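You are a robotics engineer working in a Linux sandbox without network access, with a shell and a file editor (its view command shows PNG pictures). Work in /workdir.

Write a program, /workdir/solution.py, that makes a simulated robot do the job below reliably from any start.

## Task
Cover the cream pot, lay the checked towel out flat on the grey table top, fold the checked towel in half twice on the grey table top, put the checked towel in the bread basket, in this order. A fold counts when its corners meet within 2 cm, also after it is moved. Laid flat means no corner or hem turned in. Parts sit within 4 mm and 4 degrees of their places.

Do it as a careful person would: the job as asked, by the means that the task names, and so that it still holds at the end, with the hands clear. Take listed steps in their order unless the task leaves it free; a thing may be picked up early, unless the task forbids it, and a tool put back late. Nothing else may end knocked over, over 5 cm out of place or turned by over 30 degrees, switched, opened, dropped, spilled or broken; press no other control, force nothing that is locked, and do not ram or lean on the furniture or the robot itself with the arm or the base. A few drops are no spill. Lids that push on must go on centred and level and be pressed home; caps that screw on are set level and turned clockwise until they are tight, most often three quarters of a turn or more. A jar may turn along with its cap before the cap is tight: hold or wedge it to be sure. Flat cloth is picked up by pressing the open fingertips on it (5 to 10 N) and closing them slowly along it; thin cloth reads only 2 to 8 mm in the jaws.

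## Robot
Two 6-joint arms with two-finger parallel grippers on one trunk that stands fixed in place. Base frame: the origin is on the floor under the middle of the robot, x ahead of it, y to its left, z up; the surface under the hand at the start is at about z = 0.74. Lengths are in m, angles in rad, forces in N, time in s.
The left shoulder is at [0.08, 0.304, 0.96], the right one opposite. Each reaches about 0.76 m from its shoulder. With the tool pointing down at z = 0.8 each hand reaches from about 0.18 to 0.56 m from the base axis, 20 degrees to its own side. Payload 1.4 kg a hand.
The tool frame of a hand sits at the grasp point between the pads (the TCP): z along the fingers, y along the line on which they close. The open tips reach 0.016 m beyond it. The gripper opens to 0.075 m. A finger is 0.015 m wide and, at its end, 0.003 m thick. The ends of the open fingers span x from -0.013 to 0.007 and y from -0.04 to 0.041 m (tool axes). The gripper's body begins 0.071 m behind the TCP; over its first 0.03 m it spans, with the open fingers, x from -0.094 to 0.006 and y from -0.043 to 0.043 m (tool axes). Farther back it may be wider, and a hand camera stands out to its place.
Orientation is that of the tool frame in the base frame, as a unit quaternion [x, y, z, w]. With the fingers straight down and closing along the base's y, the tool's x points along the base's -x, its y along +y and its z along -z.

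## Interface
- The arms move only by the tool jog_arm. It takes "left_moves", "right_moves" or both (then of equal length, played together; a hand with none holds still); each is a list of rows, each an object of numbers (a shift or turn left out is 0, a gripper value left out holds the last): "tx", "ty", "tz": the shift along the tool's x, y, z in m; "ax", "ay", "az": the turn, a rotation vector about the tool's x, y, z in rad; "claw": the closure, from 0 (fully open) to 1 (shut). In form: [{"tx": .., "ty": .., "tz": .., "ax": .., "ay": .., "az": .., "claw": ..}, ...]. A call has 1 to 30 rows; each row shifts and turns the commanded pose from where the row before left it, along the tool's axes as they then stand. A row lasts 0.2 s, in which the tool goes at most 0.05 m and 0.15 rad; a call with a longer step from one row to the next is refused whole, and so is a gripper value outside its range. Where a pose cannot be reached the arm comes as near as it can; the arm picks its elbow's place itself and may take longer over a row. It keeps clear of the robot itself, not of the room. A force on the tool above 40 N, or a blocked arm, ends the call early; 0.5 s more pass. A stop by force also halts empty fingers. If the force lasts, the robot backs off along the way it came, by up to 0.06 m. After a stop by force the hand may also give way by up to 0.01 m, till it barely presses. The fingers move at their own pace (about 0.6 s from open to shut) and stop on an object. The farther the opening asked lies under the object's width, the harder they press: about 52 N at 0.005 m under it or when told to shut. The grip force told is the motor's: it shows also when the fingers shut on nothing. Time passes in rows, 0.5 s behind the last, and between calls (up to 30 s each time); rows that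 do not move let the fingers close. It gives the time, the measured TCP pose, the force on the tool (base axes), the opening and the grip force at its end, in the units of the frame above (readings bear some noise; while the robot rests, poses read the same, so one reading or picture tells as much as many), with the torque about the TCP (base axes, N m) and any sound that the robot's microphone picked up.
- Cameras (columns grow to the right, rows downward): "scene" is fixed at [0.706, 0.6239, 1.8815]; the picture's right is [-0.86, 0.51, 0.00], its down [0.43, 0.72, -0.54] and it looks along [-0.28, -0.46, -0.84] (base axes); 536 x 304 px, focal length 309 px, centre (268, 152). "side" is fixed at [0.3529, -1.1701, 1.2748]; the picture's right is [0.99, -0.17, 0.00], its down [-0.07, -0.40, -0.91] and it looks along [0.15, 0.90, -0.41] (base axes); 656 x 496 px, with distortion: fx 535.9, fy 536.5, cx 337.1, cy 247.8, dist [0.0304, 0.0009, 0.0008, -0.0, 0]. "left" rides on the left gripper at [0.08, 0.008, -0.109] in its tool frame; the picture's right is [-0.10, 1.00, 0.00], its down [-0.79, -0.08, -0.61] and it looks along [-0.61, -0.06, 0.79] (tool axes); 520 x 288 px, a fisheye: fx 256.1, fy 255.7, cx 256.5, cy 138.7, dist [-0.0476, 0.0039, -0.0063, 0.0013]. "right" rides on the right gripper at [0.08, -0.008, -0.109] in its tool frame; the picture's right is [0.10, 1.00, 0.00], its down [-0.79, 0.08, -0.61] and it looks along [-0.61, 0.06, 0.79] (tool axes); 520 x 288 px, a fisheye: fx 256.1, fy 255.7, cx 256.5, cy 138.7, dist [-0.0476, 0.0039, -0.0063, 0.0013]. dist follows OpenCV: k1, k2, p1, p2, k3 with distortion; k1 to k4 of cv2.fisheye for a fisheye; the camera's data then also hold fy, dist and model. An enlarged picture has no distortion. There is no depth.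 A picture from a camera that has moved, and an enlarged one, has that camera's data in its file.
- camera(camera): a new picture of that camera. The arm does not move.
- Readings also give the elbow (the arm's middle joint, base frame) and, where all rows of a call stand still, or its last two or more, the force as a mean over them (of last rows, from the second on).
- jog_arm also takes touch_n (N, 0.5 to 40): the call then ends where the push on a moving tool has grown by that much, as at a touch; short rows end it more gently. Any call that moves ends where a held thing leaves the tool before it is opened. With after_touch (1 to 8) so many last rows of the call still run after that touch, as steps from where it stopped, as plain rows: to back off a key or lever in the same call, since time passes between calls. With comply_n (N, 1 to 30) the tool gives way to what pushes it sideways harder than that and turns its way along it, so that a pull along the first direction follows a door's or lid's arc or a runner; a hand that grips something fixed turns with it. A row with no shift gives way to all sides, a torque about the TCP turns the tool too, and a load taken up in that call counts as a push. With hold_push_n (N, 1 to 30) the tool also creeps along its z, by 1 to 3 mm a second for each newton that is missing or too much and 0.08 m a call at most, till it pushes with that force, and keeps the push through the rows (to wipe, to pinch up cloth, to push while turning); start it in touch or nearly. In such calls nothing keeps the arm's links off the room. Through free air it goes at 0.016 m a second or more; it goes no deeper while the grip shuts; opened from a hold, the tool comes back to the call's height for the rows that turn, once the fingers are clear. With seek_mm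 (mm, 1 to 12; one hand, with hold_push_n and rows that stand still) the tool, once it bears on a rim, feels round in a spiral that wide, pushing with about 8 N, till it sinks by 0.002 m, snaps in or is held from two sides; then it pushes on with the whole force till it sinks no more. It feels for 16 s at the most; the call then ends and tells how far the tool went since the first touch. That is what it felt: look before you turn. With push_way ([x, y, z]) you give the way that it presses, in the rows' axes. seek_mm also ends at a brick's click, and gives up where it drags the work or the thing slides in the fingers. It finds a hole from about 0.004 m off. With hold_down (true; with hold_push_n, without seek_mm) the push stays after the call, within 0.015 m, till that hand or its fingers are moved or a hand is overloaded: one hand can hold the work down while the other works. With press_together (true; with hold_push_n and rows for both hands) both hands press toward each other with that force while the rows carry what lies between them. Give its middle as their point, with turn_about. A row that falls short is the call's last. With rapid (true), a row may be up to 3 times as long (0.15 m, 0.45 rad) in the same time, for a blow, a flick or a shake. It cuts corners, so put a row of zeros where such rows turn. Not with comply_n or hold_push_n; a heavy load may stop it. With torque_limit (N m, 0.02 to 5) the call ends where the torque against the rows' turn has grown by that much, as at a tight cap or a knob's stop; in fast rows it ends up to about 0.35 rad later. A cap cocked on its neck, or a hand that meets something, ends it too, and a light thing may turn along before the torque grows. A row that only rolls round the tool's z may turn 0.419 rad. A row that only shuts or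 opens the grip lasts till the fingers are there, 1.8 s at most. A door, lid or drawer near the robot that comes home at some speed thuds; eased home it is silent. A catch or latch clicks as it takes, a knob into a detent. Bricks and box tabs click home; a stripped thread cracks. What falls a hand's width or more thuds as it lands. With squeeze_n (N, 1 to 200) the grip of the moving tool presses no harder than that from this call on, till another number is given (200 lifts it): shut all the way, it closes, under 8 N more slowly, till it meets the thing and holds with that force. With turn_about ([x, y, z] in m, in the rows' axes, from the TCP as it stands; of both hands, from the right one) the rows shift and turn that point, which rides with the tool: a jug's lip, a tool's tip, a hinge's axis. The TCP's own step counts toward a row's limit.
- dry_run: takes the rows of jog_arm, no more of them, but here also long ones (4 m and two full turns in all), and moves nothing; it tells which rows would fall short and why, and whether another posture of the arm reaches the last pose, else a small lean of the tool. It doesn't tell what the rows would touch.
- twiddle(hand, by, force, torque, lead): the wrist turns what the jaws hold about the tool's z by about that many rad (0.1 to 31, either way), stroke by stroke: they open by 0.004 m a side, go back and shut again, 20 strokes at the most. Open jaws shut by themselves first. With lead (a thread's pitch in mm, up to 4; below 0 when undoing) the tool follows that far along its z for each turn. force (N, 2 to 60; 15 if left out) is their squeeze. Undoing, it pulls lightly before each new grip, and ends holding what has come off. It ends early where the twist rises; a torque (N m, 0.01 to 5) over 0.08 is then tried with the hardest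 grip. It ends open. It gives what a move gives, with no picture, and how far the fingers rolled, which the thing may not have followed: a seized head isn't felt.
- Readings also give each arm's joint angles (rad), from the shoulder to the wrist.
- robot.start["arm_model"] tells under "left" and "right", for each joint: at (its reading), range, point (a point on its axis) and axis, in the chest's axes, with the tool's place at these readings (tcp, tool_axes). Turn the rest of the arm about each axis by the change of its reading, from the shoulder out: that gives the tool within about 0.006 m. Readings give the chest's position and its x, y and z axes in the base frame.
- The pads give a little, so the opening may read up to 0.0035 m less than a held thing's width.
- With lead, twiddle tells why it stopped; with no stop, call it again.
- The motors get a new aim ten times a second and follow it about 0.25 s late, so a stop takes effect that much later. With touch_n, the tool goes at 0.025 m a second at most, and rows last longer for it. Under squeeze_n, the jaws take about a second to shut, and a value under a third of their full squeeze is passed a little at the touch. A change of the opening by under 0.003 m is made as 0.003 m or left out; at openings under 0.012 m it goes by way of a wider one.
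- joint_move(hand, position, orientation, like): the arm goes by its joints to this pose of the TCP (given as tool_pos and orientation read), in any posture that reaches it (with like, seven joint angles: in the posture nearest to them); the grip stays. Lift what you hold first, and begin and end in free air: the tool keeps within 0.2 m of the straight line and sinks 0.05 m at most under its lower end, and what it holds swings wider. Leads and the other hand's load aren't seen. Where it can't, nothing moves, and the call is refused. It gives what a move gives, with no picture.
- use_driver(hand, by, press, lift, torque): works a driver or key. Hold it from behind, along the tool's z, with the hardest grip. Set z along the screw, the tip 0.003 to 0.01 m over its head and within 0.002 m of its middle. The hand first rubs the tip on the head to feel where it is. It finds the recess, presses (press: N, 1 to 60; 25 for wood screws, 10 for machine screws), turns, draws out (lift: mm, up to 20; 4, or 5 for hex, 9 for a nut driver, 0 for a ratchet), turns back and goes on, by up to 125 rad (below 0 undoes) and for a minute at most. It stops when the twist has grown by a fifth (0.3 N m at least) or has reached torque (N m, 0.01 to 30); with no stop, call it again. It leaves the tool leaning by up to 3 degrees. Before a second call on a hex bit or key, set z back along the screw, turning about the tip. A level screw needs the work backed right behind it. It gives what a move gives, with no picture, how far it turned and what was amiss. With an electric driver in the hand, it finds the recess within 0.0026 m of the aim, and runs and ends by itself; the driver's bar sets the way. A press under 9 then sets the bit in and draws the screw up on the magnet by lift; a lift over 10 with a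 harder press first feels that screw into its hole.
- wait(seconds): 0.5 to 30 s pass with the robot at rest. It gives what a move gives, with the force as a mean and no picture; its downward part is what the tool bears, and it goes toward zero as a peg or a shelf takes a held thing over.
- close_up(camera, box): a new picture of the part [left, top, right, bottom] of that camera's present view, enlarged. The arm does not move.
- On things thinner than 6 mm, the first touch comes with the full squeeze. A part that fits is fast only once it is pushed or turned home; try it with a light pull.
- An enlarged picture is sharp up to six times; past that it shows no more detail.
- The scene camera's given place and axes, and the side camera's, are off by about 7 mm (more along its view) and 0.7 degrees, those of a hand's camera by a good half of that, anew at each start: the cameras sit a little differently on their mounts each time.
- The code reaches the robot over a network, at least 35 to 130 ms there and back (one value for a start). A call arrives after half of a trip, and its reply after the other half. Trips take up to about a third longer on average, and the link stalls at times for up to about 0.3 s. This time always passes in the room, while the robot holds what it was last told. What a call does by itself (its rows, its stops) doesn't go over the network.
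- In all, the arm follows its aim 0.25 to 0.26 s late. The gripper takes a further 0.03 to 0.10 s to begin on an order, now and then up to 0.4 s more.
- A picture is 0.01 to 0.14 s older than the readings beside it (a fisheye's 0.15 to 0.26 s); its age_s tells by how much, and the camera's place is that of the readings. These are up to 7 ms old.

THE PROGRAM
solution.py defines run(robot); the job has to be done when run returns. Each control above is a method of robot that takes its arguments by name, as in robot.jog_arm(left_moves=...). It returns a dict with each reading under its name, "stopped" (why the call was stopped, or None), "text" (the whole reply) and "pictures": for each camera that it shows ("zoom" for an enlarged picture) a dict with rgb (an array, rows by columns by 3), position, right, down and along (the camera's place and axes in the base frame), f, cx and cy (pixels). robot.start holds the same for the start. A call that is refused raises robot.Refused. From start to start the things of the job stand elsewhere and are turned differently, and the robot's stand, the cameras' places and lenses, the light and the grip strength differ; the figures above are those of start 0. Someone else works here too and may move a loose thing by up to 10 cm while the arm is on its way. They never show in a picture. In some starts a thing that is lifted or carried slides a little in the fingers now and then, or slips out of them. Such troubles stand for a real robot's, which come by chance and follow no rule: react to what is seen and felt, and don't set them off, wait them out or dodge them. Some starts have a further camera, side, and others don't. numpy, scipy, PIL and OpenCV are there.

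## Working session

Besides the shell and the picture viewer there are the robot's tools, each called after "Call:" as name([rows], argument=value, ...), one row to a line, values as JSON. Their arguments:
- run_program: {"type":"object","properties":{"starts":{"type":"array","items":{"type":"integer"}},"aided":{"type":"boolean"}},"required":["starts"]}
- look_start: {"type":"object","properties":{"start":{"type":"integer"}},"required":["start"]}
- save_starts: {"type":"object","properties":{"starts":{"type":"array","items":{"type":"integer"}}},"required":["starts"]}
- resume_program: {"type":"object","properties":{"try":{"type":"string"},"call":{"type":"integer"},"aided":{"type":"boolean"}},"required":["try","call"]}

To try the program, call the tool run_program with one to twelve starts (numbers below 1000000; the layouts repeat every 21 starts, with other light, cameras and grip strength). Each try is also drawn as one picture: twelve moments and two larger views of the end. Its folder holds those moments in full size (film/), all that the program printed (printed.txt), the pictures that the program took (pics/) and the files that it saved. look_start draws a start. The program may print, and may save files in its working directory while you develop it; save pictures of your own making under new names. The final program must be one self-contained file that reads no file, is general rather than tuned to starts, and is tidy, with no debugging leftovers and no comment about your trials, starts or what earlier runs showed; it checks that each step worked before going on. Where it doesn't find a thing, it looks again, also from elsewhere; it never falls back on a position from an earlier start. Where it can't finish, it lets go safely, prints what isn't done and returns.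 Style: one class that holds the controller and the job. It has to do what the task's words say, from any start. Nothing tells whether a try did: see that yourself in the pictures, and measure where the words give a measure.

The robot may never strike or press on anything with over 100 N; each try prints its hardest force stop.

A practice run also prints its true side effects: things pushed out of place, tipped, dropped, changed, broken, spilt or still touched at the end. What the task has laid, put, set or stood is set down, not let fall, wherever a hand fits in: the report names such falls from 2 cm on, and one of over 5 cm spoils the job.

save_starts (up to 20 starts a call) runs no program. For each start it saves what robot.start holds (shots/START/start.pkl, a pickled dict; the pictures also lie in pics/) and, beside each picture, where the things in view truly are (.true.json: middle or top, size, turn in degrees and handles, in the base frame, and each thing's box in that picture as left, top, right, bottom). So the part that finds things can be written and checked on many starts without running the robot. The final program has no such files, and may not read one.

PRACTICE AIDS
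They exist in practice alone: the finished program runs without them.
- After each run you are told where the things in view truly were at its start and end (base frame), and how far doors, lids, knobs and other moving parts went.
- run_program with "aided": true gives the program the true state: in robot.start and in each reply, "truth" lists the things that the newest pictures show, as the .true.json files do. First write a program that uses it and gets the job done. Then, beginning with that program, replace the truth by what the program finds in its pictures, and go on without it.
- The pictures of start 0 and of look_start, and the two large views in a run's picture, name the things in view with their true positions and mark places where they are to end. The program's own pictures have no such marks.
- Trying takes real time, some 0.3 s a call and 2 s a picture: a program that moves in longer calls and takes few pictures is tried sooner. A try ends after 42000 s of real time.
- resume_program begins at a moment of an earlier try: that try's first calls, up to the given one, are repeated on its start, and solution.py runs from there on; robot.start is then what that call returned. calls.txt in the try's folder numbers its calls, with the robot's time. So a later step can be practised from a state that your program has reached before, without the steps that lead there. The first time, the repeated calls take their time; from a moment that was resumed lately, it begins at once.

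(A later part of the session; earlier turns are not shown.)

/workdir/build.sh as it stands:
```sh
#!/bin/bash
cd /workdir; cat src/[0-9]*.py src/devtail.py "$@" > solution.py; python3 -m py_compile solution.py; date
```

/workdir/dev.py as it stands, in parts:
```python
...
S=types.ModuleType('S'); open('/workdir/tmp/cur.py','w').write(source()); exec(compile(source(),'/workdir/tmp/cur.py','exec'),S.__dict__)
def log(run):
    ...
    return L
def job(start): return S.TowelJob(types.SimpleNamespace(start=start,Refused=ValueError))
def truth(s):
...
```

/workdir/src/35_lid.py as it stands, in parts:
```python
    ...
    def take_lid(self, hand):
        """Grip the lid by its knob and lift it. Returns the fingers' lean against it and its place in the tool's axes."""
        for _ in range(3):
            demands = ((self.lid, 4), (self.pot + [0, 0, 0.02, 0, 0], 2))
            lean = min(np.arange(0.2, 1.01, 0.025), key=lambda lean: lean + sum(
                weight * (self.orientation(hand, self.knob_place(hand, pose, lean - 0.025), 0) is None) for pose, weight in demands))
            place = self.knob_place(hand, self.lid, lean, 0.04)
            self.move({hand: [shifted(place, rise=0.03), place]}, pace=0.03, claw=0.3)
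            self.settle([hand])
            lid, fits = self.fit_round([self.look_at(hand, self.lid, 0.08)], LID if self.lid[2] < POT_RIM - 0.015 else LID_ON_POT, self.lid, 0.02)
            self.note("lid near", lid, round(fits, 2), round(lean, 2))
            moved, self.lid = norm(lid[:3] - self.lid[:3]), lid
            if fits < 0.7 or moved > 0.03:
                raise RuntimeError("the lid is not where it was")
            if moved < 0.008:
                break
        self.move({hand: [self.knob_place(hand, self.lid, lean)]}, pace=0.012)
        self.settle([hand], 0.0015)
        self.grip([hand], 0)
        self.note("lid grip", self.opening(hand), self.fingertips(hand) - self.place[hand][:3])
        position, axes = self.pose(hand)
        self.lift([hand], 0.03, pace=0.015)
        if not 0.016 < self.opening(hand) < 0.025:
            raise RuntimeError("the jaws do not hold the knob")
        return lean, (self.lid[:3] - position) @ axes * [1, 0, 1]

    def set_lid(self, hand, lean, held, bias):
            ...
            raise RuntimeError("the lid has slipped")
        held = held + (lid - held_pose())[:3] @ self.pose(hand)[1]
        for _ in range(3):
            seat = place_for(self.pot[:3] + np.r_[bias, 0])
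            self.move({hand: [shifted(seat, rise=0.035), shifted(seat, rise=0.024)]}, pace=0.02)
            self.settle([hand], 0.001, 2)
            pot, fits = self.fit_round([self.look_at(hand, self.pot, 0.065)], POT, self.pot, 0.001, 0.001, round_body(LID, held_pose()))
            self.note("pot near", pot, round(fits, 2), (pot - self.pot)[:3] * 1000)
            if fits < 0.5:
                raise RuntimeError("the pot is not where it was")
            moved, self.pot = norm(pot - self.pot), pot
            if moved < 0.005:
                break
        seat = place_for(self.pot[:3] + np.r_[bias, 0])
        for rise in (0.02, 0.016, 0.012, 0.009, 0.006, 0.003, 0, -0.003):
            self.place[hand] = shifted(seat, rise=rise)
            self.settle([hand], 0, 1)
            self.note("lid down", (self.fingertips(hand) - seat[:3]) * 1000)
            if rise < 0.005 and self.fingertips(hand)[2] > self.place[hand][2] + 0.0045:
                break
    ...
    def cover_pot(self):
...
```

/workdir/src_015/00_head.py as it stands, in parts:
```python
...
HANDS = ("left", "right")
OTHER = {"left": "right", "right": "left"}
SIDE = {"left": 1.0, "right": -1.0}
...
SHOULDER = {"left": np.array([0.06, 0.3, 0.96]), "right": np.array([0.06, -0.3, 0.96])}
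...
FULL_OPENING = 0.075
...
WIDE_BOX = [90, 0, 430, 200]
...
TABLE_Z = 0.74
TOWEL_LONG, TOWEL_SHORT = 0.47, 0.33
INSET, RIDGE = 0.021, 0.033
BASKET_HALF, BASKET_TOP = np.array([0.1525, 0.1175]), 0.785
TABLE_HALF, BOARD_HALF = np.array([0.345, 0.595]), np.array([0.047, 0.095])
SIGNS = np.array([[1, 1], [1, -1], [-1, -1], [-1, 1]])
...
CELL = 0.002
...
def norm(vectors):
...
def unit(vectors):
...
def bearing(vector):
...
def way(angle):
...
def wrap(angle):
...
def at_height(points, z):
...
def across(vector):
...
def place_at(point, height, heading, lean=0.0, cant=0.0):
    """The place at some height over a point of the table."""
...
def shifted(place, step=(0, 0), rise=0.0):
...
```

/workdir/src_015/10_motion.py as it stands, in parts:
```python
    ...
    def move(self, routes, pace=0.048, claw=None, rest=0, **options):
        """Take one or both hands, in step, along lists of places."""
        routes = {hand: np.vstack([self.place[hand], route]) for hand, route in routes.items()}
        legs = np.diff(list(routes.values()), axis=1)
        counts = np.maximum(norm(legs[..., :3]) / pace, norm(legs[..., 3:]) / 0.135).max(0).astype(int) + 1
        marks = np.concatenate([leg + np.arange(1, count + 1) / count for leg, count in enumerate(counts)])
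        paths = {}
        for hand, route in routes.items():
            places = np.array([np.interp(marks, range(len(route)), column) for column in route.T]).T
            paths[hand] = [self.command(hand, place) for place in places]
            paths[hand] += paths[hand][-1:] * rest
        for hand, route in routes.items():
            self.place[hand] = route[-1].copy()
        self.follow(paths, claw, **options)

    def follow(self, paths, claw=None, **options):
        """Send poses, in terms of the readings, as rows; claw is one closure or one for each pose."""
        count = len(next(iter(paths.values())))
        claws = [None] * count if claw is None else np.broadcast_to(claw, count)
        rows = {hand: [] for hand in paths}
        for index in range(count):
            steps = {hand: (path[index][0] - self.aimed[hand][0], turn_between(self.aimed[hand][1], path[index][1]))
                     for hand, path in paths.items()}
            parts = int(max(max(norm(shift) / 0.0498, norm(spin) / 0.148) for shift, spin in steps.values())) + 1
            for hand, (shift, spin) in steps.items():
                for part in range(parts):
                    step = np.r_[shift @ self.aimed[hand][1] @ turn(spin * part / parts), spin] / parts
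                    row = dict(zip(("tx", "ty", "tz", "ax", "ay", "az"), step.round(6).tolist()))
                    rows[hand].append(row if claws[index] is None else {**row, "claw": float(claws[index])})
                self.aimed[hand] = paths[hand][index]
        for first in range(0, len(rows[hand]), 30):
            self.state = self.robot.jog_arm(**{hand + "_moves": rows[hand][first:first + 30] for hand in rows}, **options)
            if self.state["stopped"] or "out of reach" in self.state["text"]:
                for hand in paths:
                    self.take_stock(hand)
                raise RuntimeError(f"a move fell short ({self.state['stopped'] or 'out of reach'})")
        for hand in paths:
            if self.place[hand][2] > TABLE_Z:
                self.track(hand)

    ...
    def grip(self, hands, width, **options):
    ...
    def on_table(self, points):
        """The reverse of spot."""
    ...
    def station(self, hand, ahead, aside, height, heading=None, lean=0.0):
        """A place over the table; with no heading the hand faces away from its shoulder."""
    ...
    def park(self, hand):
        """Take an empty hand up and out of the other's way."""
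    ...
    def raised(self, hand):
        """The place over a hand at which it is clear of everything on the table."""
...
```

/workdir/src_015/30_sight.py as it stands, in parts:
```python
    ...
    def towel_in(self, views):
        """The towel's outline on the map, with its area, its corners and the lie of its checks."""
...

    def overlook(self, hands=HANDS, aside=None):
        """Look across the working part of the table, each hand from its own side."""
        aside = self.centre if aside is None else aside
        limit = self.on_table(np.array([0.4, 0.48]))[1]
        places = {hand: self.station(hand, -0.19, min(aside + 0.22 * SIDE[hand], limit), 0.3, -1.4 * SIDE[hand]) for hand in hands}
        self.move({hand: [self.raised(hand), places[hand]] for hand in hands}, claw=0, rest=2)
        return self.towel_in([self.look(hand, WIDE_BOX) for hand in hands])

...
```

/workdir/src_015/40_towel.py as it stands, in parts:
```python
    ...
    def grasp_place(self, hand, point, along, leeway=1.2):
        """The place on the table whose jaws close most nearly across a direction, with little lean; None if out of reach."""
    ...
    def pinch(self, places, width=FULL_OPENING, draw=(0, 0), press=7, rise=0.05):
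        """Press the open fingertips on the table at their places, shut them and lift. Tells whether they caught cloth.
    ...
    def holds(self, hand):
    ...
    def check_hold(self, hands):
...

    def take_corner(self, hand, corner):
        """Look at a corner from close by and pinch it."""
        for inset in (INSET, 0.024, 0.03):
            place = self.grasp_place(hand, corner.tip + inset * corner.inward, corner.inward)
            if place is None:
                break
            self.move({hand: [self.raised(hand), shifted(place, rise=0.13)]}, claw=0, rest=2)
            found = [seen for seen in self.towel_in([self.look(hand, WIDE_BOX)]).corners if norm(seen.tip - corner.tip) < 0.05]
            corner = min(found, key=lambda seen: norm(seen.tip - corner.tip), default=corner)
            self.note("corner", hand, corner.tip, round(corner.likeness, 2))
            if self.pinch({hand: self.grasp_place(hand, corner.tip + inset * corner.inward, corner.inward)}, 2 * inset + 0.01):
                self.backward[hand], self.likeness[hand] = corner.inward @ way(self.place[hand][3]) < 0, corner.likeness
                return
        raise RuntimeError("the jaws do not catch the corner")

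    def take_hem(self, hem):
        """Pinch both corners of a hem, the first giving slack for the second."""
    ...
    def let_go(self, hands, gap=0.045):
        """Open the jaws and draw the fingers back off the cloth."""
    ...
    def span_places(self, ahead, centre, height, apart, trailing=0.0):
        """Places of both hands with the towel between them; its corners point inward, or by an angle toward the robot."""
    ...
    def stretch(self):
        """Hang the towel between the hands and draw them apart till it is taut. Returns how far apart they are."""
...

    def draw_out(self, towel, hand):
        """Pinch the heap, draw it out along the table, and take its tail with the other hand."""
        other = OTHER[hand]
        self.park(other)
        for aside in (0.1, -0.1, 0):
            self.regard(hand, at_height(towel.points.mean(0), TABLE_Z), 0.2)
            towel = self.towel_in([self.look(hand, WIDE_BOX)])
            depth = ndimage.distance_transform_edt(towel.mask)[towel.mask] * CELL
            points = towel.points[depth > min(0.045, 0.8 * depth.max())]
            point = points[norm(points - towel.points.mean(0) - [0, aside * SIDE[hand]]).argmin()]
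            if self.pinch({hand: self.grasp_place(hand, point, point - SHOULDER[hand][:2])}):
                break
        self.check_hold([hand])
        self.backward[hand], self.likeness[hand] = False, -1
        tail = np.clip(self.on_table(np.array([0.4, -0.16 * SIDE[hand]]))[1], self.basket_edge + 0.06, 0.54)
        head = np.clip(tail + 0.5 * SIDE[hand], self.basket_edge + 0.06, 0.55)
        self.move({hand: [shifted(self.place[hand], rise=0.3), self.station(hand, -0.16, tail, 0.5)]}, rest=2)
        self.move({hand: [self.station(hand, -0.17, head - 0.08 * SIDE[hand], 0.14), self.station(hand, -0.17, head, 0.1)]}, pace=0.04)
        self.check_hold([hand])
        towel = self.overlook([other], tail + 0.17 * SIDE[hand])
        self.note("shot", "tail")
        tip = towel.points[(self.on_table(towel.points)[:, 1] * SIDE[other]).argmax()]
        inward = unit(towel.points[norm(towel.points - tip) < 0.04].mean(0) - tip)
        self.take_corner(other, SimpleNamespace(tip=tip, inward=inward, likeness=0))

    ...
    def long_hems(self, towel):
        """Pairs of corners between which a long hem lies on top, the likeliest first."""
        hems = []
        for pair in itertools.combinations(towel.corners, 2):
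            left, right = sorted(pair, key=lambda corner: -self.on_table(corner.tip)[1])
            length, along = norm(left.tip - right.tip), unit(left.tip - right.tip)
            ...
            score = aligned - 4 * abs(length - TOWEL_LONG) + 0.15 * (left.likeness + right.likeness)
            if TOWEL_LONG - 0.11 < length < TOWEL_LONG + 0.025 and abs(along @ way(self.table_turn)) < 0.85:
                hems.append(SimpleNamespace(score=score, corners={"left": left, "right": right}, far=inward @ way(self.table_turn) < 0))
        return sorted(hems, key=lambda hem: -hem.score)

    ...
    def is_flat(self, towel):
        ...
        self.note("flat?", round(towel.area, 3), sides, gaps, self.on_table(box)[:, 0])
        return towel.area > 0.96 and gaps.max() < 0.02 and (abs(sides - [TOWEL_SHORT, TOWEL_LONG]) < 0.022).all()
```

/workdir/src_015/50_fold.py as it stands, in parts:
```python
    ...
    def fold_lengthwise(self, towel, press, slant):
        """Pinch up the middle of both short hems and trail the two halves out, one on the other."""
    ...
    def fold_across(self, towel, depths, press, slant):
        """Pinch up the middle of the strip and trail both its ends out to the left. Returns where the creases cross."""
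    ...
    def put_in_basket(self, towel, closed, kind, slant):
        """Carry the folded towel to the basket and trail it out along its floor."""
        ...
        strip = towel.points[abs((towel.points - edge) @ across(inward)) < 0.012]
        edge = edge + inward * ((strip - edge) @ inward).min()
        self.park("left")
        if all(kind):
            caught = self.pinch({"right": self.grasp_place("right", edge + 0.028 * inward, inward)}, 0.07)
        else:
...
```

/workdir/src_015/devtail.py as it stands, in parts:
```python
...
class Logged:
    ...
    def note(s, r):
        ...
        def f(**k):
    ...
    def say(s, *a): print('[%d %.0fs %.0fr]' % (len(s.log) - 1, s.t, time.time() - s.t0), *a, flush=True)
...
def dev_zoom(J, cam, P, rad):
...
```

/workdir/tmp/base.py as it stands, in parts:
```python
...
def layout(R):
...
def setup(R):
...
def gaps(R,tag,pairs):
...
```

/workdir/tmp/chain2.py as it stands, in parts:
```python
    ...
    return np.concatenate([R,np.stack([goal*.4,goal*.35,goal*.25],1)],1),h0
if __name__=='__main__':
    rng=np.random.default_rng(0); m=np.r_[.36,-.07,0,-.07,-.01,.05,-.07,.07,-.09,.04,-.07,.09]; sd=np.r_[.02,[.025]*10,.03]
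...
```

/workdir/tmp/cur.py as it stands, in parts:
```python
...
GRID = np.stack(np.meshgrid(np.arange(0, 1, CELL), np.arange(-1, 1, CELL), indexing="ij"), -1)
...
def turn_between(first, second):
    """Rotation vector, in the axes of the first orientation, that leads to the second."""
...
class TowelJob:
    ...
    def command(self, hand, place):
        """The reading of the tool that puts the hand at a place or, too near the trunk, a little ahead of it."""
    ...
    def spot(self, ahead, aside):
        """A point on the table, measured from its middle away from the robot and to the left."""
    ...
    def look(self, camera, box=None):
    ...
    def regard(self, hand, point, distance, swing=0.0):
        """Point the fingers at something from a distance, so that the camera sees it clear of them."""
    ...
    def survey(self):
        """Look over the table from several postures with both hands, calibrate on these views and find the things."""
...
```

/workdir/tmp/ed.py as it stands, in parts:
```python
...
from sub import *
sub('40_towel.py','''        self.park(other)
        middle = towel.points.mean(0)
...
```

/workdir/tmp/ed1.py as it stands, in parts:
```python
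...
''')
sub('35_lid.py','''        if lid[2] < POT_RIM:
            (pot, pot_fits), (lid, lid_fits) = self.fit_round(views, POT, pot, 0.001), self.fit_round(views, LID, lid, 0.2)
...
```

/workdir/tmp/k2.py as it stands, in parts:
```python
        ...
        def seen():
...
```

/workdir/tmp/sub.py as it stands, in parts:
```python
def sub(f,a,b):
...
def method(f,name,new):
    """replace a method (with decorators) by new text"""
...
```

View /workdir/tmp/m.png

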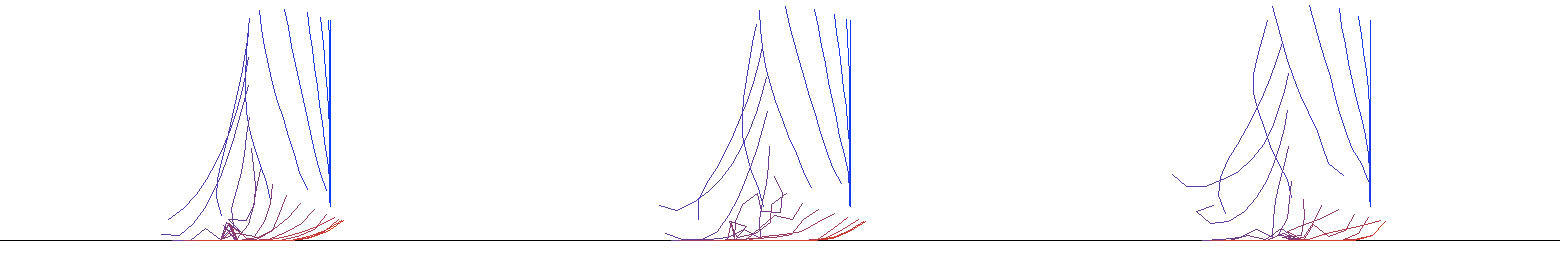

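```bash
cd /workdir && for s in 0 1 2 4 5 6 7 9 12 14 15 16; do echo "== $s"; grep -E -B1 "flat\?" runs/015_start$s/out.txt | grep -v '^--' | cut -c1-200; grep -E "GAP|FLAT" runs/015_start$s/out.txt; done; grep -h "stretched" runs/015_start*/out.txt | awk '{print $5,$6}' | tr '\n' ';' | cut -c1-1500
```

```text
== 0
== 1
== 2
[214 382s 2585r]  towel [[0.308, -0.077, 0.752], [0.43, 0.366, 0.741], [0.639, 0.319, 0.741], [0.63, -0.136, 0.742]] 0.79 0.765
[214 382s 2585r] flat? 0.829 [0.332 0.476] [0.015 0.007 0.069 0.053] [-0.322  0.007  0.081 -0.247]
[243 431s 2876r]  towel [[0.304, -0.137, 0.761], [0.292, 0.32, 0.741], [0.551, 0.323, 0.741], [0.554, -0.147, 0.741]] 0.79 0.773
[243 431s 2876r] flat? 0.861 [0.322 0.49 ] [0.037 0.04  0.033 0.021] [-0.379 -0.354 -0.032 -0.057]
[262 456s 2999r] GAP 1 [[-1.0, 17.0, -1.0], [-101.0, 17.0, 3.0]]
[283 492s 3170r] GAP 2 [[58.0, 35.0, 0.0], [-66.0, 4.0, 5.0], [70.0, -23.0, -5.0], [54.0, 54.0, 0.0]]
[301 527s 3317r] GAP 3 [[166.0, -153.0, 9.0], [-95.0, 65.0, -1.0], [67.0, -62.0, 9.0], [194.0, -156.0, 1.0]]
== 4
[184 322s 2061r]  towel [[0.525, 0.205, 0.755], [0.546, -0.255, 0.741], [0.216, -0.269, 0.741], [0.311, 0.144, 0.741]] 0.9 0.766
[184 322s 2061r] flat? 0.931 [0.34  0.468] [0.077 0.008 0.011 0.006] [-0.336 -0.32   0.021  0.004]
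[214 377s 2409r]  towel [[0.535, 0.203, 0.741], [0.518, -0.254, 0.741], [0.185, -0.257, 0.741], [0.293, 0.167, 0.741]] 0.93 0.759
[214 377s 2409r] flat? 0.976 [0.348 0.473] [0.007 0.016 0.006 0.071] [-0.353 -0.005  0.009 -0.339]
[243 428s 2704r]  towel [[0.536, 0.207, 0.741], [0.538, -0.252, 0.741], [0.205, -0.267, 0.741], [0.276, 0.175, 0.741]] 0.95 0.757
[243 428s 2704r] flat? 0.996 [0.347 0.476] [0.058 0.009 0.015 0.006] [-0.339 -0.333  0.014  0.008]
[263 456s 2875r] GAP 1 [[-11.0, 11.0, -1.0], [5.0, 25.0, 0.0]]
[291 500s 3087r] GAP 2 [[19.0, -15.0, -2.0], [16.0, -32.0, 0.0], [14.0, 27.0, 0.0], [-11.0, -10.0, -2.0]]
[308 536s 3301r] GAP 3 [[21.0, 5.0, -10.0], [22.0, 63.0, 16.0], [17.0, -58.0, -16.0], [-18.0, 0.0, -10.0]]
== 5
[315 548s 3416r]  towel [[0.34, -0.228, 0.75], [0.245, 0.233, 0.75], [0.575, 0.266, 0.743], [0.558, -0.191, 0.748]] 0.81 0.773
[315 548s 3416r] flat? 0.856 [0.327 0.478] [0.006 0.047 0.055 0.01 ] [-0.331 -0.282  0.043 -0.006]
[335 571s 3534r] GAP 1 [[-91.0, -34.0, 1.0], [-8.0, -35.0, -4.0]]
[355 602s 3684r] GAP 2 [[20.0, 69.0, 5.0], [-29.0, -38.0, -2.0], [13.0, -7.0, 4.0], [36.0, 114.0, 3.0]]
[372 636s 3874r] GAP 3 [[-36.0, -17.0, -4.0], [-1.0, 41.0, 5.0], [-18.0, -5.0, -5.0], [-17.0, -53.0, -4.0]]
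== 6
== 7
[128 206s 1177r]  towel [[0.249, -0.195, 0.741], [0.264, 0.279, 0.743], [0.594, 0.261, 0.741], [0.579, -0.204, 0.745]] 0.98 0.749
[128 206s 1177r] flat? 1.034 [0.35  0.484] [0.012 0.003 0.014 0.015] [-0.342  0.008  0.018 -0.331]
[128 206s 1177r] FLAT
[147 229s 1321r] GAP 1 [[2.0, 2.0, -4.0], [-4.0, 1.0, -2.0]]
[174 275s 1606r] GAP 2 [[4.0, 31.0, 0.0], [-14.0, 8.0, -1.0], [27.0, -13.0, 0.0], [-9.0, 36.0, 1.0]]
[190 305s 1843r] GAP 3 [[44.0, -14.0, 0.0], [-20.0, 20.0, -16.0], [4.0, -13.0, 0.0], [60.0, -21.0, 16.0]]
== 9
== 12
[358 639s 4045r]  towel [[0.437, 0.253, 0.741], [0.261, 0.423, 0.75], [0.522, 0.409, 0.741], [0.504, -0.036, 0.748]] 0.42 0.772
[358 639s 4045r] flat? 0.437 [0.273 0.46 ] [0.217 0.011 0.014 0.004] [-0.277 -0.004  0.004 -0.27 ]
== 14
== 15
== 16
0.248 -0.1;0.25 1.2;0.248 2.3;0.244 2.6;0.296 0.7;0.3 2.7;0.269 1.7;0.269 1.5;0.286 -0.0;0.292 1.5;0.31 3.2;0.311 2.8;0.36 0.8;0.359 3.1;0.373 1.1;0.373 2.5;0.346 -0.8;0.344 1.5;0.424 1.9;0.422 2.7;0.348 1.2;0.35 2.0;0.337 2.0;0.335 2.0;0.298 2.0;0.302 2.0;0.23 1.7;0.243 0.6;0.251 2.5;0.254 3.8;0.324 2.1;0.325 1.7;0.334 2.5;0.333 2.1;0.297 1.1;0.291 1.9;0.396 2.1;0.396 1.1;0.336 -0.6;0.335 1.8;0.357 2.4;0.363 3.3;0.39 2.2;0.392 3.5;0.411 1.6;0.412 2.5;0.463 2.4;0.465 2.4;0.418 1.6;0.418 0.7;0.333 1.7;0.334 3.1;0.48 3.4;0.484 5.0;0.424 2.1;0.425 2.9;0.423 2.0;0.423 4.6;0.423 2.8;0.423 3.3;0.342 2.4;0.343 1.9;0.405 4.0;0.406 3.7;0.452 2.9;0.453 3.5;0.415 3.6;0.417 2.4;0.294 0.7;0.294 1.7;0.468 1.0;0.468 2.9;0.339 3.1;0.345 3.1;0.325 1.5;0.334 2.6;0.344 3.8;0.35 5.4;0.461 1.1;0.462 1.2;0.184 3.0;0.186 1.8;0.218 1.8;0.223 2.5;0.266 1.3;0.277 -1.3;0.288 2.2;0.291 2.9;0.37 4.1;0.366 2.9;0.271 2.7;0.37 2.7;0.372 3.1;0.366 2.5;0.367 3.6;
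```

```bash
cd /workdir && cat > tmp/ed2.py <<'E'
import sys; sys.path.insert(0,'tmp')
from sub import *
sub('35_lid.py','np.arange(0.2, 1.01, 0.025)','np.arange(0.5, 1.01, 0.025)')
sub('35_lid.py','''            if fits < 0.5:
                raise RuntimeError("the pot is not where it was")
            moved, self.pot = norm(pot - self.pot), pot
''','''            moved = norm(pot - self.pot)
            if fits < (0.5 if moved > 0.005 else 0.15):
                raise RuntimeError("the pot is not where it was")
            self.pot = pot
''')
sub('10_motion.py','''        rows = {hand: [] for hand in paths}
''','''        rows, stride = {hand: [] for hand in paths}, 3 if options.get("rapid") else 1
''')
sub('10_motion.py','''norm(spin) / 0.148) for shift, spin in steps.values())) + 1''','''norm(spin) / 0.148) for shift, spin in steps.values()) / stride) + 1''')
sub('10_motion.py','''norm(legs[..., 3:]) / 0.135)''','''norm(legs[..., 3:]) / max(0.135, 2.8 * pace))''')
method('30_sight.py','overlook','''
    def overlook(self, aside=None):
        """Look across the working part of the table, each hand from its own side."""
        aside, views = self.centre if aside is None else aside, []
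        limit = self.on_table(np.array([0.4, 0.48]))[1]
        for lean in (-0.25, 0.2):
            self.move({hand: [self.raised(hand), self.station(hand, -0.19, min(aside + 0.3 * SIDE[hand], limit), 0.3, -1.4 * SIDE[hand], lean)]
                       for hand in HANDS}, claw=0, rest=2)
            views += [self.look(hand, WIDE_BOX) for hand in HANDS]
        return self.towel_in(views)

    @staticmethod
    def outermost(towel, points, direction):
        """The one of some points of the towel that lies farthest in a direction, taken as a corner."""
        tip = points[(points @ direction).argmax()]
        return SimpleNamespace(tip=tip, inward=unit(towel.points[norm(towel.points - tip) < 0.04].mean(0) - tip), likeness=0)

    def same_corner(self, towel, corner):
        """A corner as a new look at the towel shows it."""
        found = [seen for seen in towel.corners if norm(seen.tip - corner.tip) < 0.05]
        if found:
            return min(found, key=lambda seen: norm(seen.tip - corner.tip))
        near = towel.points[norm(towel.points - corner.tip) < 0.08]
        if len(near) < 200:
            raise RuntimeError("the corner is not where it was")
        return self.outermost(towel, near, -corner.inward)
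''')
sub('40_towel.py','''            found = [seen for seen in self.towel_in([self.look(hand, WIDE_BOX)]).corners if norm(seen.tip - corner.tip) < 0.05]
            corner = min(found, key=lambda seen: norm(seen.tip - corner.tip), default=corner)
''','''            corner = self.same_corner(self.towel_in([self.look(hand, WIDE_BOX)]), corner)
''')
sub('40_towel.py','''    def take_corner(self, hand, corner):''','''    def can_take(self, hand, corner):
        return self.grasp_place(hand, corner.tip + INSET * corner.inward, corner.inward, 0.9) is not None

    def take_corner(self, hand, corner):''')
method('40_towel.py','recover','''
    def give_up_hold(self, hand):
        self.grip([hand], FULL_OPENING)
        self.park(hand)

    def set_down(self, hand):
        """Lower what a hand trails onto the free part of the table and leave it there."""
        aside = np.clip(self.on_table(self.place[hand])[1], self.basket_edge + 0.15, TABLE_HALF[1] - 0.08)
        self.move({hand: [self.station(hand, LANE, aside, 0.03)]})
        self.let_go([hand], 0.06)
        self.park(hand)

    def recover(self):
        """After a setback: set down on the table what the hands hold, and take them clear."""
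        holder = next((hand for hand in HANDS if self.holds(hand) and self.place[hand][2] > TABLE_Z + 0.08), None)
        for hand in HANDS:
            if hand != holder:
                self.give_up_hold(hand)
        if holder:
            self.trail_out(holder, CORNER_HANG)
            self.set_down(holder)
''')
method('40_towel.py','lay','''
    def lay(self, centre, apart, trailing, course, fling):
        """Carry the towel, hanging between both hands, through (ahead, height) pairs."""
        shares = np.clip((np.arange(len(course)) - 3 * fling) / 2, 0, 1)
        steps = [self.span_places(ahead, centre, height, apart, trailing * share) for share, (ahead, height) in zip(shares, course)]
        self.move({hand: [steps[0][hand]] for hand in HANDS}, pace=0.035, rest=3)
        self.check_hold(HANDS)
        self.note("hanging")
        self.move({hand: [step[hand] for step in steps[1:]] for hand in HANDS}, rest=1, **({"pace": 0.14, "rapid": True} if fling else {"pace": 0.028}))
        self.check_hold(HANDS)
''')
method('40_towel.py','draw_out','''
    def trail_out(self, hand, hang):
        """Lift the towel, which hangs by so much from one hand, and trail it out along the table to that hand's side."""
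        side, limit = SIDE[hand], TABLE_HALF[1] - 0.04
        tail = np.clip(self.on_table(np.array([0.4, -0.18 * side]))[1], self.basket_edge + 0.08, limit - 0.05)
        head = min(tail + 0.48 * side, limit)
        height = np.sqrt(max((hang - 0.04)**2 - (head - tail)**2, 0.08**2))
        self.move({hand: [np.r_[self.place[hand][:2], max(self.place[hand][2], TABLE_Z + 0.3), self.place[hand][3:]],
                          self.station(hand, LANE, tail + 0.1 * side, hang + 0.03), self.station(hand, LANE, tail, hang + 0.03),
                          self.station(hand, LANE, tail + 0.08 * side, hang - 0.025), self.station(hand, LANE, head, height)]})
        return head

    def draw_out(self, hand, hang):
        """Trail the towel out with one hand and find its tail with the other."""
        other = OTHER[hand]
        head = self.trail_out(hand, hang)
        self.check_hold([hand])
        self.move({other: [self.station(other, LANE - 0.08, head - 0.44 * SIDE[hand], 0.3, 0)]}, claw=0, rest=2)
        towel = self.towel_in([self.look(other, WIDE_BOX)])
        self.note("shot", "tail")
        return self.outermost(towel, towel.points, SIDE[other] * across(way(self.table_turn)))

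    def take_heap(self, hand, towel):
        """Pinch the towel somewhere near its middle."""
        for aside in (0.05, -0.05, 0):
            self.regard(hand, at_height(towel.points.mean(0), TABLE_Z), 0.2)
            towel = self.towel_in([self.look(hand, WIDE_BOX)])
            depth = ndimage.distance_transform_edt(towel.mask)[towel.mask] * CELL
            points = towel.points[depth > min(0.045, 0.8 * depth.max())]
            point = points[norm(points - towel.points.mean(0) - [0, aside]).argmin()]
            if self.pinch({hand: self.grasp_place(hand, point, point - SHOULDER[hand][:2])}):
                return
        raise RuntimeError("the jaws do not catch the towel")

    def take_any_corner(self, towel, doubt):
        """Take a corner that shows, or else draw the towel out till one does. Returns the hand that has it."""
        def nearer(point):
            return "left" if point[1] > -0.02 else "right"

        corners = [corner for corner in towel.corners if corner.likeness > 0.3 + doubt and self.can_take(nearer(corner.tip), corner)]
        corner = max(corners, key=lambda corner: corner.likeness, default=None)
        hand = nearer(corner.tip if corner else towel.points.mean(0) + [0, 0.1])
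        self.park(OTHER[hand])
        if corner is None:
            self.take_heap(hand, towel)
            corner = self.draw_out(hand, HEAP_HANG)
            self.set_down(hand)
            hand = OTHER[hand]
        self.take_corner(hand, corner)
        return hand
''')
method('40_towel.py','walk','')
method('40_towel.py','open_up','''
    def open_up(self, hand):
        """From one corner in a hand to the towel stretched between both. Returns how far apart they hold it."""
        for _ in range(3):
            self.take_corner(OTHER[hand], self.draw_out(hand, CORNER_HANG))
            apart = self.stretch()
            if apart > LEAST_SPAN:
                return apart
            self.give_up_hold(hand)
            hand = OTHER[hand]
        raise RuntimeError("the towel does not open")
''')
sub('40_towel.py','''            if TOWEL_LONG - 0.11 < length < TOWEL_LONG + 0.025 and abs(along @ way(self.table_turn)) < 0.85:
''','''            if score > 0.3 and -0.11 < length - TOWEL_LONG < 0.03 and self.can_take("left", left) and self.can_take("right", right):
''')
method('40_towel.py','spread','''
    def spread(self, apart, away, fling=True, trailing=0.75):
        """Lay the towel out from the stretched edge that is held, away from the robot or toward it."""
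        hang = np.interp(apart, [0.37, 0.44, 0.52], [0.34, 0.31, 0.265])
        centre = min(self.centre, TABLE_HALF[1] - 0.035 - apart / 2)
        end = self.board_edge - 0.036 - max(0.31 - hang, 0) / 2
        nearest = self.on_table(np.array([0.2, 0.0]))[0]
        if not away:
            end = max(nearest - 0.02, self.board_edge - 0.321)
            course = [(-0.05, hang + 0.05), (0.0, hang + 0.02), (-0.09, hang - 0.025), (end + 0.05, 0.07), (end, 0.03)]
        elif fling:
            back = max(end - 0.255, nearest + 0.025)
            course = [(back + 0.19, hang + 0.055), (back + 0.125, hang + 0.08), (back, hang + 0.075), (back + 0.06, hang), (back + 0.06, hang - 0.12),
                      (back + 0.095, 0.1), (end - 0.065, 0.06), (end - 0.04, 0.045), (end - 0.018, 0.036), (end, 0.03)]
        else:
            start = max(nearest, -0.385)
            drop = hang - 0.04 if start < -0.37 else hang + 0.01
            course = [(start + 0.08, hang + 0.05), (start + 0.035, hang + 0.035), (start, drop), (start + 0.08, drop - 0.035), (end - 0.047, 0.07), (end, 0.03)]
        self.lay(centre, apart - 0.01, trailing if away else -trailing, course, fling and away)
        self.let_go(HANDS)
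''')
sub('40_towel.py','''towel.area > 0.96 and gaps.max() < 0.02 and (abs(sides - [TOWEL_SHORT, TOWEL_LONG]) < 0.022).all()''','''towel.area > 0.98 and gaps.max() < 0.022 and (abs(sides - 0.012 - [TOWEL_SHORT, TOWEL_LONG]) < 0.02).all()''')
sub('00_head.py','''INSET, RIDGE = 0.021, 0.033
''','''INSET, RIDGE = 0.021, 0.033
HEAP_HANG, CORNER_HANG, LEAST_SPAN, LANE = 0.41, 0.555, 0.37, -0.17
''')
sub('50_fold.py','''        if all(kind):
''','''        if not any(kind):
            caught = self.pinch({"right": self.grasp_place("right", middle, long, 0.2)}, press=slant)
            spin = min(wrap(self.basket[2] + np.array([0, np.pi]) - bearing(long)), key=lambda spin: abs(self.place["right"][3] + spin))
            place = place_at(self.basket, 0.03, self.place["right"][3] + spin)
            self.move({"right": [shifted(self.place["right"], rise=0.12)]}, pace=0.03)
            self.note("shot2", "lifted")
            self.move({"right": [shifted(place, rise=0.15), shifted(place, rise=0.06)]}, pace=0.03)
            self.move({"right": [place]}, pace=0.012)
            self.note("shot2", "down")
            self.let_go(["right"], 0.06)
            return self.park("right")
        if all(kind):
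''')
sub('50_fold.py','''        edge = edge + inward * ((strip - edge) @ inward).min()
''','''        edge = edge + inward * ((strip - edge) @ inward).min()
''')
E
python3 tmp/ed2.py
cat > tmp/e6.py <<'E'
ORDER=[0,1,2,4,5,6,7,9,12,13,15,16]
def flatten(J,R,limit,k):
    setbacks=0
    for round_ in range(20):
        towel=J.overlook(); J.note('laid')
        if J.is_flat(towel) or R.th['checked towel']['lies_open']>=0.97: R.say('FLAT'); return towel
        if R.t>limit: return None
        try:
            hems=J.long_hems(towel) if towel.area>0.35 and setbacks<2 else []
            fling=(k+round_)%3!=0 or J.table_middle[0]<0.55; trailing=(.75,0.3)[(k//2+round_)%2]
            R.say('ROUND',round_,round(towel.area,2),[(round(h.score,2),h.far) for h in hems],[round(c.likeness,2) for c in towel.corners])
            if hems:
                J.take_hem(hems[0]); apart=J.stretch(); away=hems[0].far or k%2==1
                if apart<LEAST_SPAN:
                    hand=max(HANDS,key=J.likeness.get); J.give_up_hold(OTHER[hand]); apart=J.open_up(hand); away=True
            else: apart=J.open_up(J.take_any_corner(towel,setbacks*.4)); away=True
            R.say('LAY apart %.3f away %d fling %d trailing %.2f far %s'%(apart,away,fling,trailing,hems[0].far if hems else None))
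            J.spread(apart,away,fling,trailing); setbacks=0
        except RuntimeError as e:
            J.note('TROUBLE',e); setbacks+=1
            try: J.recover()
            except RuntimeError as e: R.say('RECOVER',e); J.grip(HANDS,0.07); [J.park(h) for h in HANDS]
def experiment(R):
    s=layout(R); k=ORDER.index(s) if s in ORDER else s
    press=7; slant=.6; depths=(.082,); kind=((0,0),(-1,-1),(-1,0))[k%3]
    R.say('layout',s,k,kind)
    J=setup(R); J.survey()
    try: J.cover_pot(); R.say('COVERED')
    except RuntimeError as e: R.say('NOT COVERED',e); J.lid=J.pot.copy(); J.grip(HANDS,0.07); [J.park(h) for h in HANDS]
    towel=flatten(J,R,R.t+340,k)
    if towel is None: return
    centre=J.fold_lengthwise(towel,press,slant); towel=J.overlook(aside=centre); J.note('shot'); gaps(R,1,((0,3),(1,2)))
    closed=J.fold_across(towel,depths,press,slant); towel=J.overlook(aside=J.on_table(closed)[1]+0.1); J.note('shot'); gaps(R,2,((0,3),(1,2),(0,1),(2,3)))
    J.put_in_basket(towel,closed,kind,slant if any(kind) else 10); dev_zoom(J,'scene',at_height(J.basket,0.75),0.22); gaps(R,3,((0,3),(1,2),(0,1),(2,3)))
E
cat tmp/k2.py
```

```text
"""kinematic walk-through of the stations with a fake robot"""
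import sys,traceback; sys.path.insert(0,'.')
from dev import *
L=log('014_start2'); N=types.SimpleNamespace
for s in map(int,sys.argv[1:]) if sys.argv[1:] else (0,1,2,4,6,12,13,14,15):
    J=job(L[0][2]); th=truth(s); T=th['grey table top']; B=th['basket']; J.table_middle=np.array(T['top'][:2]); J.pot=np.r_[J.spot(.05,.305),.775]
    J.basket=np.r_[B['top'][:2],np.radians(B['yaw']+90)]; a=J.basket[2]; J.basket_edge=J.on_table(J.basket)[1]+abs(np.sin(a))*0.15+np.cos(a)*0.1175; J.centre=np.clip(-T["top"][1],0.26,0.345); J.board_edge=.003; J.pot=np.r_[J.pot[:2],.803,0,0]; J.lid=J.pot.copy()
    J.follow=lambda *a,**k:None; J.settle=lambda *a,**k:None; J.holds=lambda h:True; J.note=lambda *a:None; J.look=lambda *a:None; J.fingertips=lambda h:J.place[h][:3].copy()
    C=lambda x,y,a:N(tip=J.spot(x,y),inward=S.way(a),likeness=1)
    def rectangle(x0,x1,y0,y1):
        T_=J.on_table(S.GRID); m=(T_[...,0]>x0)&(T_[...,0]<x1)&(T_[...,1]>y0)&(T_[...,1]<y1)
        return N(mask=m,points=S.GRID[m],weave=m*1j,corners=[C(x1,y1,-2.36),C(x1,y0,2.36),C(x0,y1,-.78),C(x0,y0,.78)])
    c=J.centre; flat=rectangle(-.338,-.008,c-.235,c+.235); bad=[]; A='left' if T['top'][1]<-.3 else 'right'; y0=-T['top'][1]
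    def t(name,seen,f):
        J.towel_in=lambda v:seen() if callable(seen) else seen; J.place={h:S.place_at([0.3,.22*S.SIDE[h]],.28,0) for h in S.HANDS}
        try: return f()
        except (RuntimeError,ValueError) as e:
            fr=[q.name for q in traceback.extract_tb(e.__traceback__)][2:]; bad.append(f'{name}/{"/".join(q for q in fr if q not in("move","<listcomp>","command"))}: {str(e)[4:].replace(" hand cannot reach","")}')
    heap=rectangle(-.24,-.06,.35,.53); t('look',flat,lambda:J.overlook()); t('heaplook',heap,lambda:J.overlook(['left'],.38))
    def tail():
        y=J.on_table(J.place[S.OTHER[A]])[1]; return rectangle(-.19,-.15,*sorted((y,y+S.SIDE[A]*.33)))
    t('draw',tail,lambda:(J.draw_out(heap,S.OTHER[A]),J.stretch()))
    for apart in (.3,.44,.53):
      for bw in (0,1):
        def seen():
            x,y=J.on_table(J.place[A]); r=rectangle(x,x+.24,*sorted((y,y-S.SIDE[A]*apart))); 
            if not hasattr(seen,'r'): r.corners=r.corners[1:2] if A=='right' else r.corners[:1]; seen.r=r
            return seen.r
        J.backward={h:bw for h in S.HANDS}; J.likeness={h:1 for h in S.HANDS}
        t(f'walk{apart},{bw}',seen,lambda:(J.walk(A,apart),J.stretch()))
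    near=rectangle(max(-.338,.19-T['top'][0]),-.008,c-.235,c+.235)
    for far in (0,1): t(f'spread{far}',near,lambda:(J.take_hem(N(corners=dict(zip(S.HANDS,near.corners[2-2*far:])))),J.stretch(),J.spread(.445,far)))
    for bw in (0,1): J.backward={h:bw for h in S.HANDS}; t(f'away{bw}',near,lambda:J.spread(.445,1))
    c1=t('fold1',flat,lambda:J.fold_lengthwise(flat,7,.6)) or c; x0=max(-.26,.29-T['top'][0])-.03; strip=rectangle(x0,x0+.165,c1-.235,c1+.235); t('look1',strip,lambda:J.overlook(aside=c1))
    for d in ((.015,),(.08,)): e=t(f'fold2{d}',strip,lambda:J.fold_across(strip,d,7,.6))
    if e is not None:
        x,y=J.on_table(e); pk=rectangle(x-.04,x+.125,y-.03,y+.205); t('look2',pk,lambda:J.overlook(aside=y+.1))
        for k in ((-1,-1),(1,1),(1,0),(0,-1)): t(f'basket{k}',pk,lambda:J.put_in_basket(pk,e,k,.4))
    print(s,T['top'][:2],*bad,sep='\n    ',flush=True)
```

```bash
cd /workdir && cat > tmp/k4.py <<'E'
"""kinematic walk-through of the stations with a fake robot"""
import sys,traceback; sys.path.insert(0,'.')
from dev import *
L=log('014_start2'); N=types.SimpleNamespace
def fake(s):
    J=job(L[0][2]); th=truth(s); T=th['grey table top']; B=th['basket']; J.table_middle=np.array(T['top'][:2]); J.table_turn=np.radians(T['yaw']+90)
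    J.basket=np.r_[B['top'][:2],np.radians(B['yaw']+90)]; a=J.basket[2]-J.table_turn; J.basket_edge=J.on_table(J.basket)[1]+abs(np.sin(a))*0.15+np.cos(a)*0.1175; J.centre=np.clip(J.on_table(np.array([.4,0]))[1],0.26,0.345); J.board_edge=.003; J.pot=np.r_[J.spot(.05,.305),.803,0,0]; J.lid=J.pot.copy()
    J.jumps=[]
    def follow(paths,claw=None,**k):
        for h,p in paths.items():
            for a,b in zip([J.aimed[h]]+p[:-1],p):
                j=S.norm(S.turn_between(a[1],b[1])); 
                if j>0.45 and len(p)>2: J.jumps.append((traceback.extract_stack()[-3].name,h,round(j,2),b[0].round(2).tolist()))
            J.aimed[h]=p[-1]
        if k.get('rapid'): J.rap=[(np.diff([q[0] for q in p],axis=0)*1000).round().tolist() for p in paths.values()]
    J.follow=follow; J.settle=lambda *a,**k:None; J.holds=lambda h:True; J.note=lambda *a:None; J.look=lambda *a:None; J.fingertips=lambda h:J.place[h][:3].copy()
    return J
if __name__=='__main__':
  for s in map(int,sys.argv[1:]) if sys.argv[1:] else (0,1,2,4,6,12,13,14,15):
    J=fake(s); C=lambda x,y,a:N(tip=J.spot(x,y),inward=S.way(a),likeness=1)
    def rectangle(x0,x1,y0,y1):
        T_=J.on_table(S.GRID); m=(T_[...,0]>x0)&(T_[...,0]<x1)&(T_[...,1]>y0)&(T_[...,1]<y1)
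        return N(mask=m,points=S.GRID[m],weave=m*1j,corners=[C(x1,y1,-2.36),C(x1,y0,2.36),C(x0,y1,-.78),C(x0,y0,.78)])
    c=J.centre; flat=rectangle(-.338,-.008,c-.235,c+.235); bad=[]
    def t(name,seen,f):
        J.towel_in=lambda v:seen() if callable(seen) else seen; J.place={h:S.place_at([0.3,.3*S.SIDE[h]],.28,0) for h in S.HANDS}; J.aimed={h:J.command(h,J.place[h]) for h in S.HANDS}
        try: return f()
        except (RuntimeError,ValueError) as e:
            fr=[q.name for q in traceback.extract_tb(e.__traceback__)][2:]; bad.append(f'{name}/{"/".join(q for q in fr if q not in("move","<listcomp>","command"))}: {str(e)[4:].replace(" hand cannot reach","")}')
    heap=rectangle(-.24,-.06,.35,.53); t('look',flat,lambda:J.overlook()); t('look2',flat,lambda:J.overlook(c-.35))
    J.same_corner=lambda t,c:c
    for A in S.HANDS:
        def tail(l):
            y=J.on_table(J.place[A])[1]; return rectangle(-.19,-.15,*sorted((y,y-S.SIDE[A]*l)))
        t('heap'+A,lambda:tail(.3),lambda:(J.take_corner(S.OTHER[A],(J.draw_out(A,S.HEAP_HANG),J.set_down(A))[0])))
        J.backward={h:0 for h in S.HANDS}
        t('rope'+A,lambda:tail(.44),lambda:(J.take_corner(S.OTHER[A],J.draw_out(A,S.CORNER_HANG)),J.stretch()))
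    t('heap',heap,lambda:J.take_heap('left',heap))
    near=rectangle(max(-.338,.19-J.table_middle[0]),-.008,c-.235,c+.235)
    for far in (0,1): t(f'spread{far}',near,lambda:(J.take_hem(N(corners=dict(zip(S.HANDS,near.corners[2-2*far:])))),J.stretch(),J.spread(.445,far,False)))
    for bw in (0,1):
      for ap in (.38,.445,.53):
        for away,fl in ((1,1),(1,0),(0,0)):
          J.backward={h:bw for h in S.HANDS}; t(f'lay bw{bw} {ap} {away}{fl}',near,lambda:J.spread(ap,away,fl))
    cc=min(c,.56-.265)
    for sg in (1,-1):
        H=S.OTHER['left' if sg>0 else 'right']; A=S.OTHER[H]
        cs={A:C(-.04,cc+sg*.287,-sg*1.57-sg*.17),H:C(-.31,cc-sg*.097,sg*.17*-1+sg*.0)}
        if not all(J.can_take(h,cs[h]) for h in S.HANDS): bad.append(f'M hem {sg} {[J.can_take(h,cs[h]) for h in S.HANDS]}')
        else: t(f'M{sg}',near,lambda:(J.take_hem(N(corners=cs)),J.stretch()))
    print(s,J.table_middle,round(J.basket_edge,2),*bad,sep='\n    ',flush=True); print('    jumps',sorted(set(map(str,J.jumps)))[:8])
  print(J.rap)
E
time OMP_NUM_THREADS=1 python3 tmp/k4.py
```

```text
0
    [ 0.485 -0.025]
    -0.2
    jumps ["('lay', 'left', np.float64(0.53), [0.29, 0.42, 0.97])", "('lay', 'right', np.float64(0.49), [0.28, 0.02, 0.94])", "('lay', 'right', np.float64(0.51), [0.28, 0.05, 0.97])"]
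1
    [ 0.585 -0.225]
    -0.14
    look2/overlook: right [ 0.39 -0.62  1.04]
    jumps ["('lay', 'right', np.float64(0.51), [0.36, -0.15, 0.97])"]
2
    [ 0.635 -0.175]
    -0.19
    jumps ["('lay', 'left', np.float64(0.45), [0.41, 0.27, 0.97])", "('lay', 'right', np.float64(0.46), [0.4, -0.13, 0.94])", "('lay', 'right', np.float64(0.53), [0.41, -0.1, 0.97])"]
4
    [ 0.535 -0.375]
    -0.16
    look2/overlook: right [ 0.34 -0.68  1.04]
    jumps ["('lay', 'left', np.float64(0.51), [0.31, 0.15, 0.97])", "('lay', 'right', np.float64(0.45), [0.3, -0.26, 1.06])", "('lay', 'right', np.float64(0.5), [0.28, -0.34, 1.02])", "('lay', 'right', np.float64(0.5), [0.31, -0.21, 0.97])", "('lay', 'right', np.float64(0.53), [0.28, -0.34, 1.02])"]
6
    [ 0.585 -0.125]
    -0.1
    jumps ["('lay', 'left', np.float64(0.49), [0.36, 0.32, 0.97])", "('lay', 'right', np.float64(0.46), [0.35, -0.08, 0.94])", "('lay', 'right', np.float64(0.53), [0.36, -0.05, 0.97])"]
12
    [ 0.535 -0.075]
    -0.22
    jumps ["('lay', 'left', np.float64(0.51), [0.31, 0.37, 0.97])", "('lay', 'right', np.float64(0.46), [0.3, -0.03, 0.94])", "('lay', 'right', np.float64(0.53), [0.31, 0.0, 0.97])"]
13
    [ 0.535 -0.175]
    -0.14
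    look2/overlook: right [ 0.34 -0.56  1.04]
    jumps ["('lay', 'left', np.float64(0.45), [0.3, 0.27, 1.09])", "('lay', 'left', np.float64(0.47), [0.31, 0.27, 0.97])", "('lay', 'left', np.float64(0.48), [0.28, 0.35, 1.02])", "('lay', 'left', np.float64(0.48), [0.3, 0.3, 1.06])", "('lay', 'left', np.float64(0.48), [0.3, 0.31, 1.06])", "('lay', 'left', np.float64(0.53), [0.28, 0.34, 1.02])", "('lay', 'right', np.float64(0.51), [0.31, -0.1, 0.97])"]
14
    [ 0.585 -0.025]
    -0.18
    jumps ["('lay', 'left', np.float64(0.49), [0.36, 0.42, 0.97])", "('lay', 'right', np.float64(0.49), [0.35, 0.02, 0.94])", "('lay', 'right', np.float64(0.53), [0.35, 0.05, 0.97])"]
15
    [ 0.485 -0.125]
    -0.16
    look2/overlook: right [ 0.3  -0.51  1.04]
    jumps ["('lay', 'left', np.float64(0.45), [0.28, 0.32, 1.09])", "('lay', 'left', np.float64(0.46), [0.29, 0.36, 0.94])", "('lay', 'left', np.float64(0.47), [0.28, 0.39, 1.02])", "('lay', 'left', np.float64(0.48), [0.28, 0.35, 1.06])", "('lay', 'left', np.float64(0.5), [0.28, 0.35, 1.06])", "('lay', 'left', np.float64(0.55), [0.29, 0.32, 0.97])", "('lay', 'right', np.float64(0.51), [0.28, -0.05, 0.97])"]
[[[-126.0, -2.0, -5.0], [66.0, 3.0, -74.0], [2.0, 0.0, -120.0], [36.0, -1.0, -45.0], [44.0, 0.0, -40.0], [25.0, -0.0, -15.0], [22.0, 0.0, -9.0], [18.0, 0.0, -6.0], [0.0, 0.0, 0.0]], [[-124.0, -1.0, -5.0], [63.0, 3.0, -74.0], [1.0, 1.0, -120.0], [35.0, 0.0, -45.0], [44.0, 0.0, -40.0], [25.0, 0.0, -15.0], [22.0, 0.0, -9.0], [18.0, 0.0, -6.0], [0.0, 0.0, 0.0]]]
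real	0m24.255s
user	0m23.908s
sys	0m0.199s
```

```bash
cd /workdir && cat > tmp/ed3.py <<'E'
import sys; sys.path.insert(0,'tmp')
from sub import *
sub('30_sight.py','''        limit = self.on_table(np.array([0.4, 0.48]))[1]
''','''        limits = self.on_table(np.array([[0.4, -0.46], [0.4, 0.48]]))[:, 1]
''')
sub('30_sight.py','min(aside + 0.3 * SIDE[hand], limit)','np.clip(aside + 0.3 * SIDE[hand], *limits)')
sub('40_towel.py','''    def lay(self, centre, apart, trailing, course, fling):''','''    def lay(self, centre, apart, yaws, course, fling):''')
sub('40_towel.py','''        shares = np.clip((np.arange(len(course)) - 3 * fling) / 2, 0, 1)
        steps = [self.span_places(ahead, centre, height, apart, trailing * share) for share, (ahead, height) in zip(shares, course)]
''','''        steps = [self.span_places(ahead, centre, height, apart, np.interp(height, [0.04, 0.15], yaws[::-1])) for ahead, height in course]
''')
sub('40_towel.py','''trailing if away else -trailing, course''','''np.array([trailing, 0.75]) * (1 if away else -1), course''')
E
python3 tmp/ed3.py; sed -i 's/trailing=(.75,0.3)\[/trailing=(.6,-0.15)[/' tmp/e6.py; OMP_NUM_THREADS=1 python3 tmp/k4.py 0 2 4 13 15 | cut -c1-400; ./build.sh tmp/base.py tmp/e6.py; python3 -m pyflakes solution.py 2>/dev/null | head
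```

```text
0
    [ 0.485 -0.025]
    -0.2
    jumps []
2
    [ 0.635 -0.175]
    -0.19
    jumps []
4
    [ 0.535 -0.375]
    -0.16
    jumps ["('lay', 'right', np.float64(0.45), [0.3, -0.25, 1.06])", "('lay', 'right', np.float64(0.48), [0.29, -0.34, 1.02])", "('lay', 'right', np.float64(0.53), [0.28, -0.34, 1.02])"]
13
    [ 0.535 -0.175]
    -0.14
    jumps ["('lay', 'left', np.float64(0.45), [0.29, 0.35, 1.02])", "('lay', 'left', np.float64(0.45), [0.3, 0.27, 1.09])", "('lay', 'left', np.float64(0.48), [0.3, 0.3, 1.06])", "('lay', 'left', np.float64(0.53), [0.28, 0.34, 1.02])"]
15
    [ 0.485 -0.125]
    -0.16
    jumps ["('lay', 'left', np.float64(0.45), [0.28, 0.32, 1.09])", "('lay', 'left', np.float64(0.47), [0.28, 0.39, 1.02])", "('lay', 'left', np.float64(0.48), [0.28, 0.35, 1.06])"]
[[[-125.0, -2.0, -5.0], [66.0, 3.0, -74.0], [1.0, 0.0, -120.0], [35.0, 0.0, -45.0], [44.0, 0.0, -40.0], [25.0, -0.0, -15.0], [22.0, 0.0, -9.0], [18.0, 0.0, -6.0], [0.0, 0.0, 0.0]], [[-124.0, -2.0, -6.0], [63.0, 4.0, -74.0], [1.0, 1.0, -120.0], [35.0, 0.0, -45.0], [44.0, 0.0, -40.0], [25.0, 0.0, -15.0], [22.0, 0.0, -9.0], [18.0, 0.0, -6.0], [0.0, 0.0, 0.0]]]
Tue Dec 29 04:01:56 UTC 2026
```

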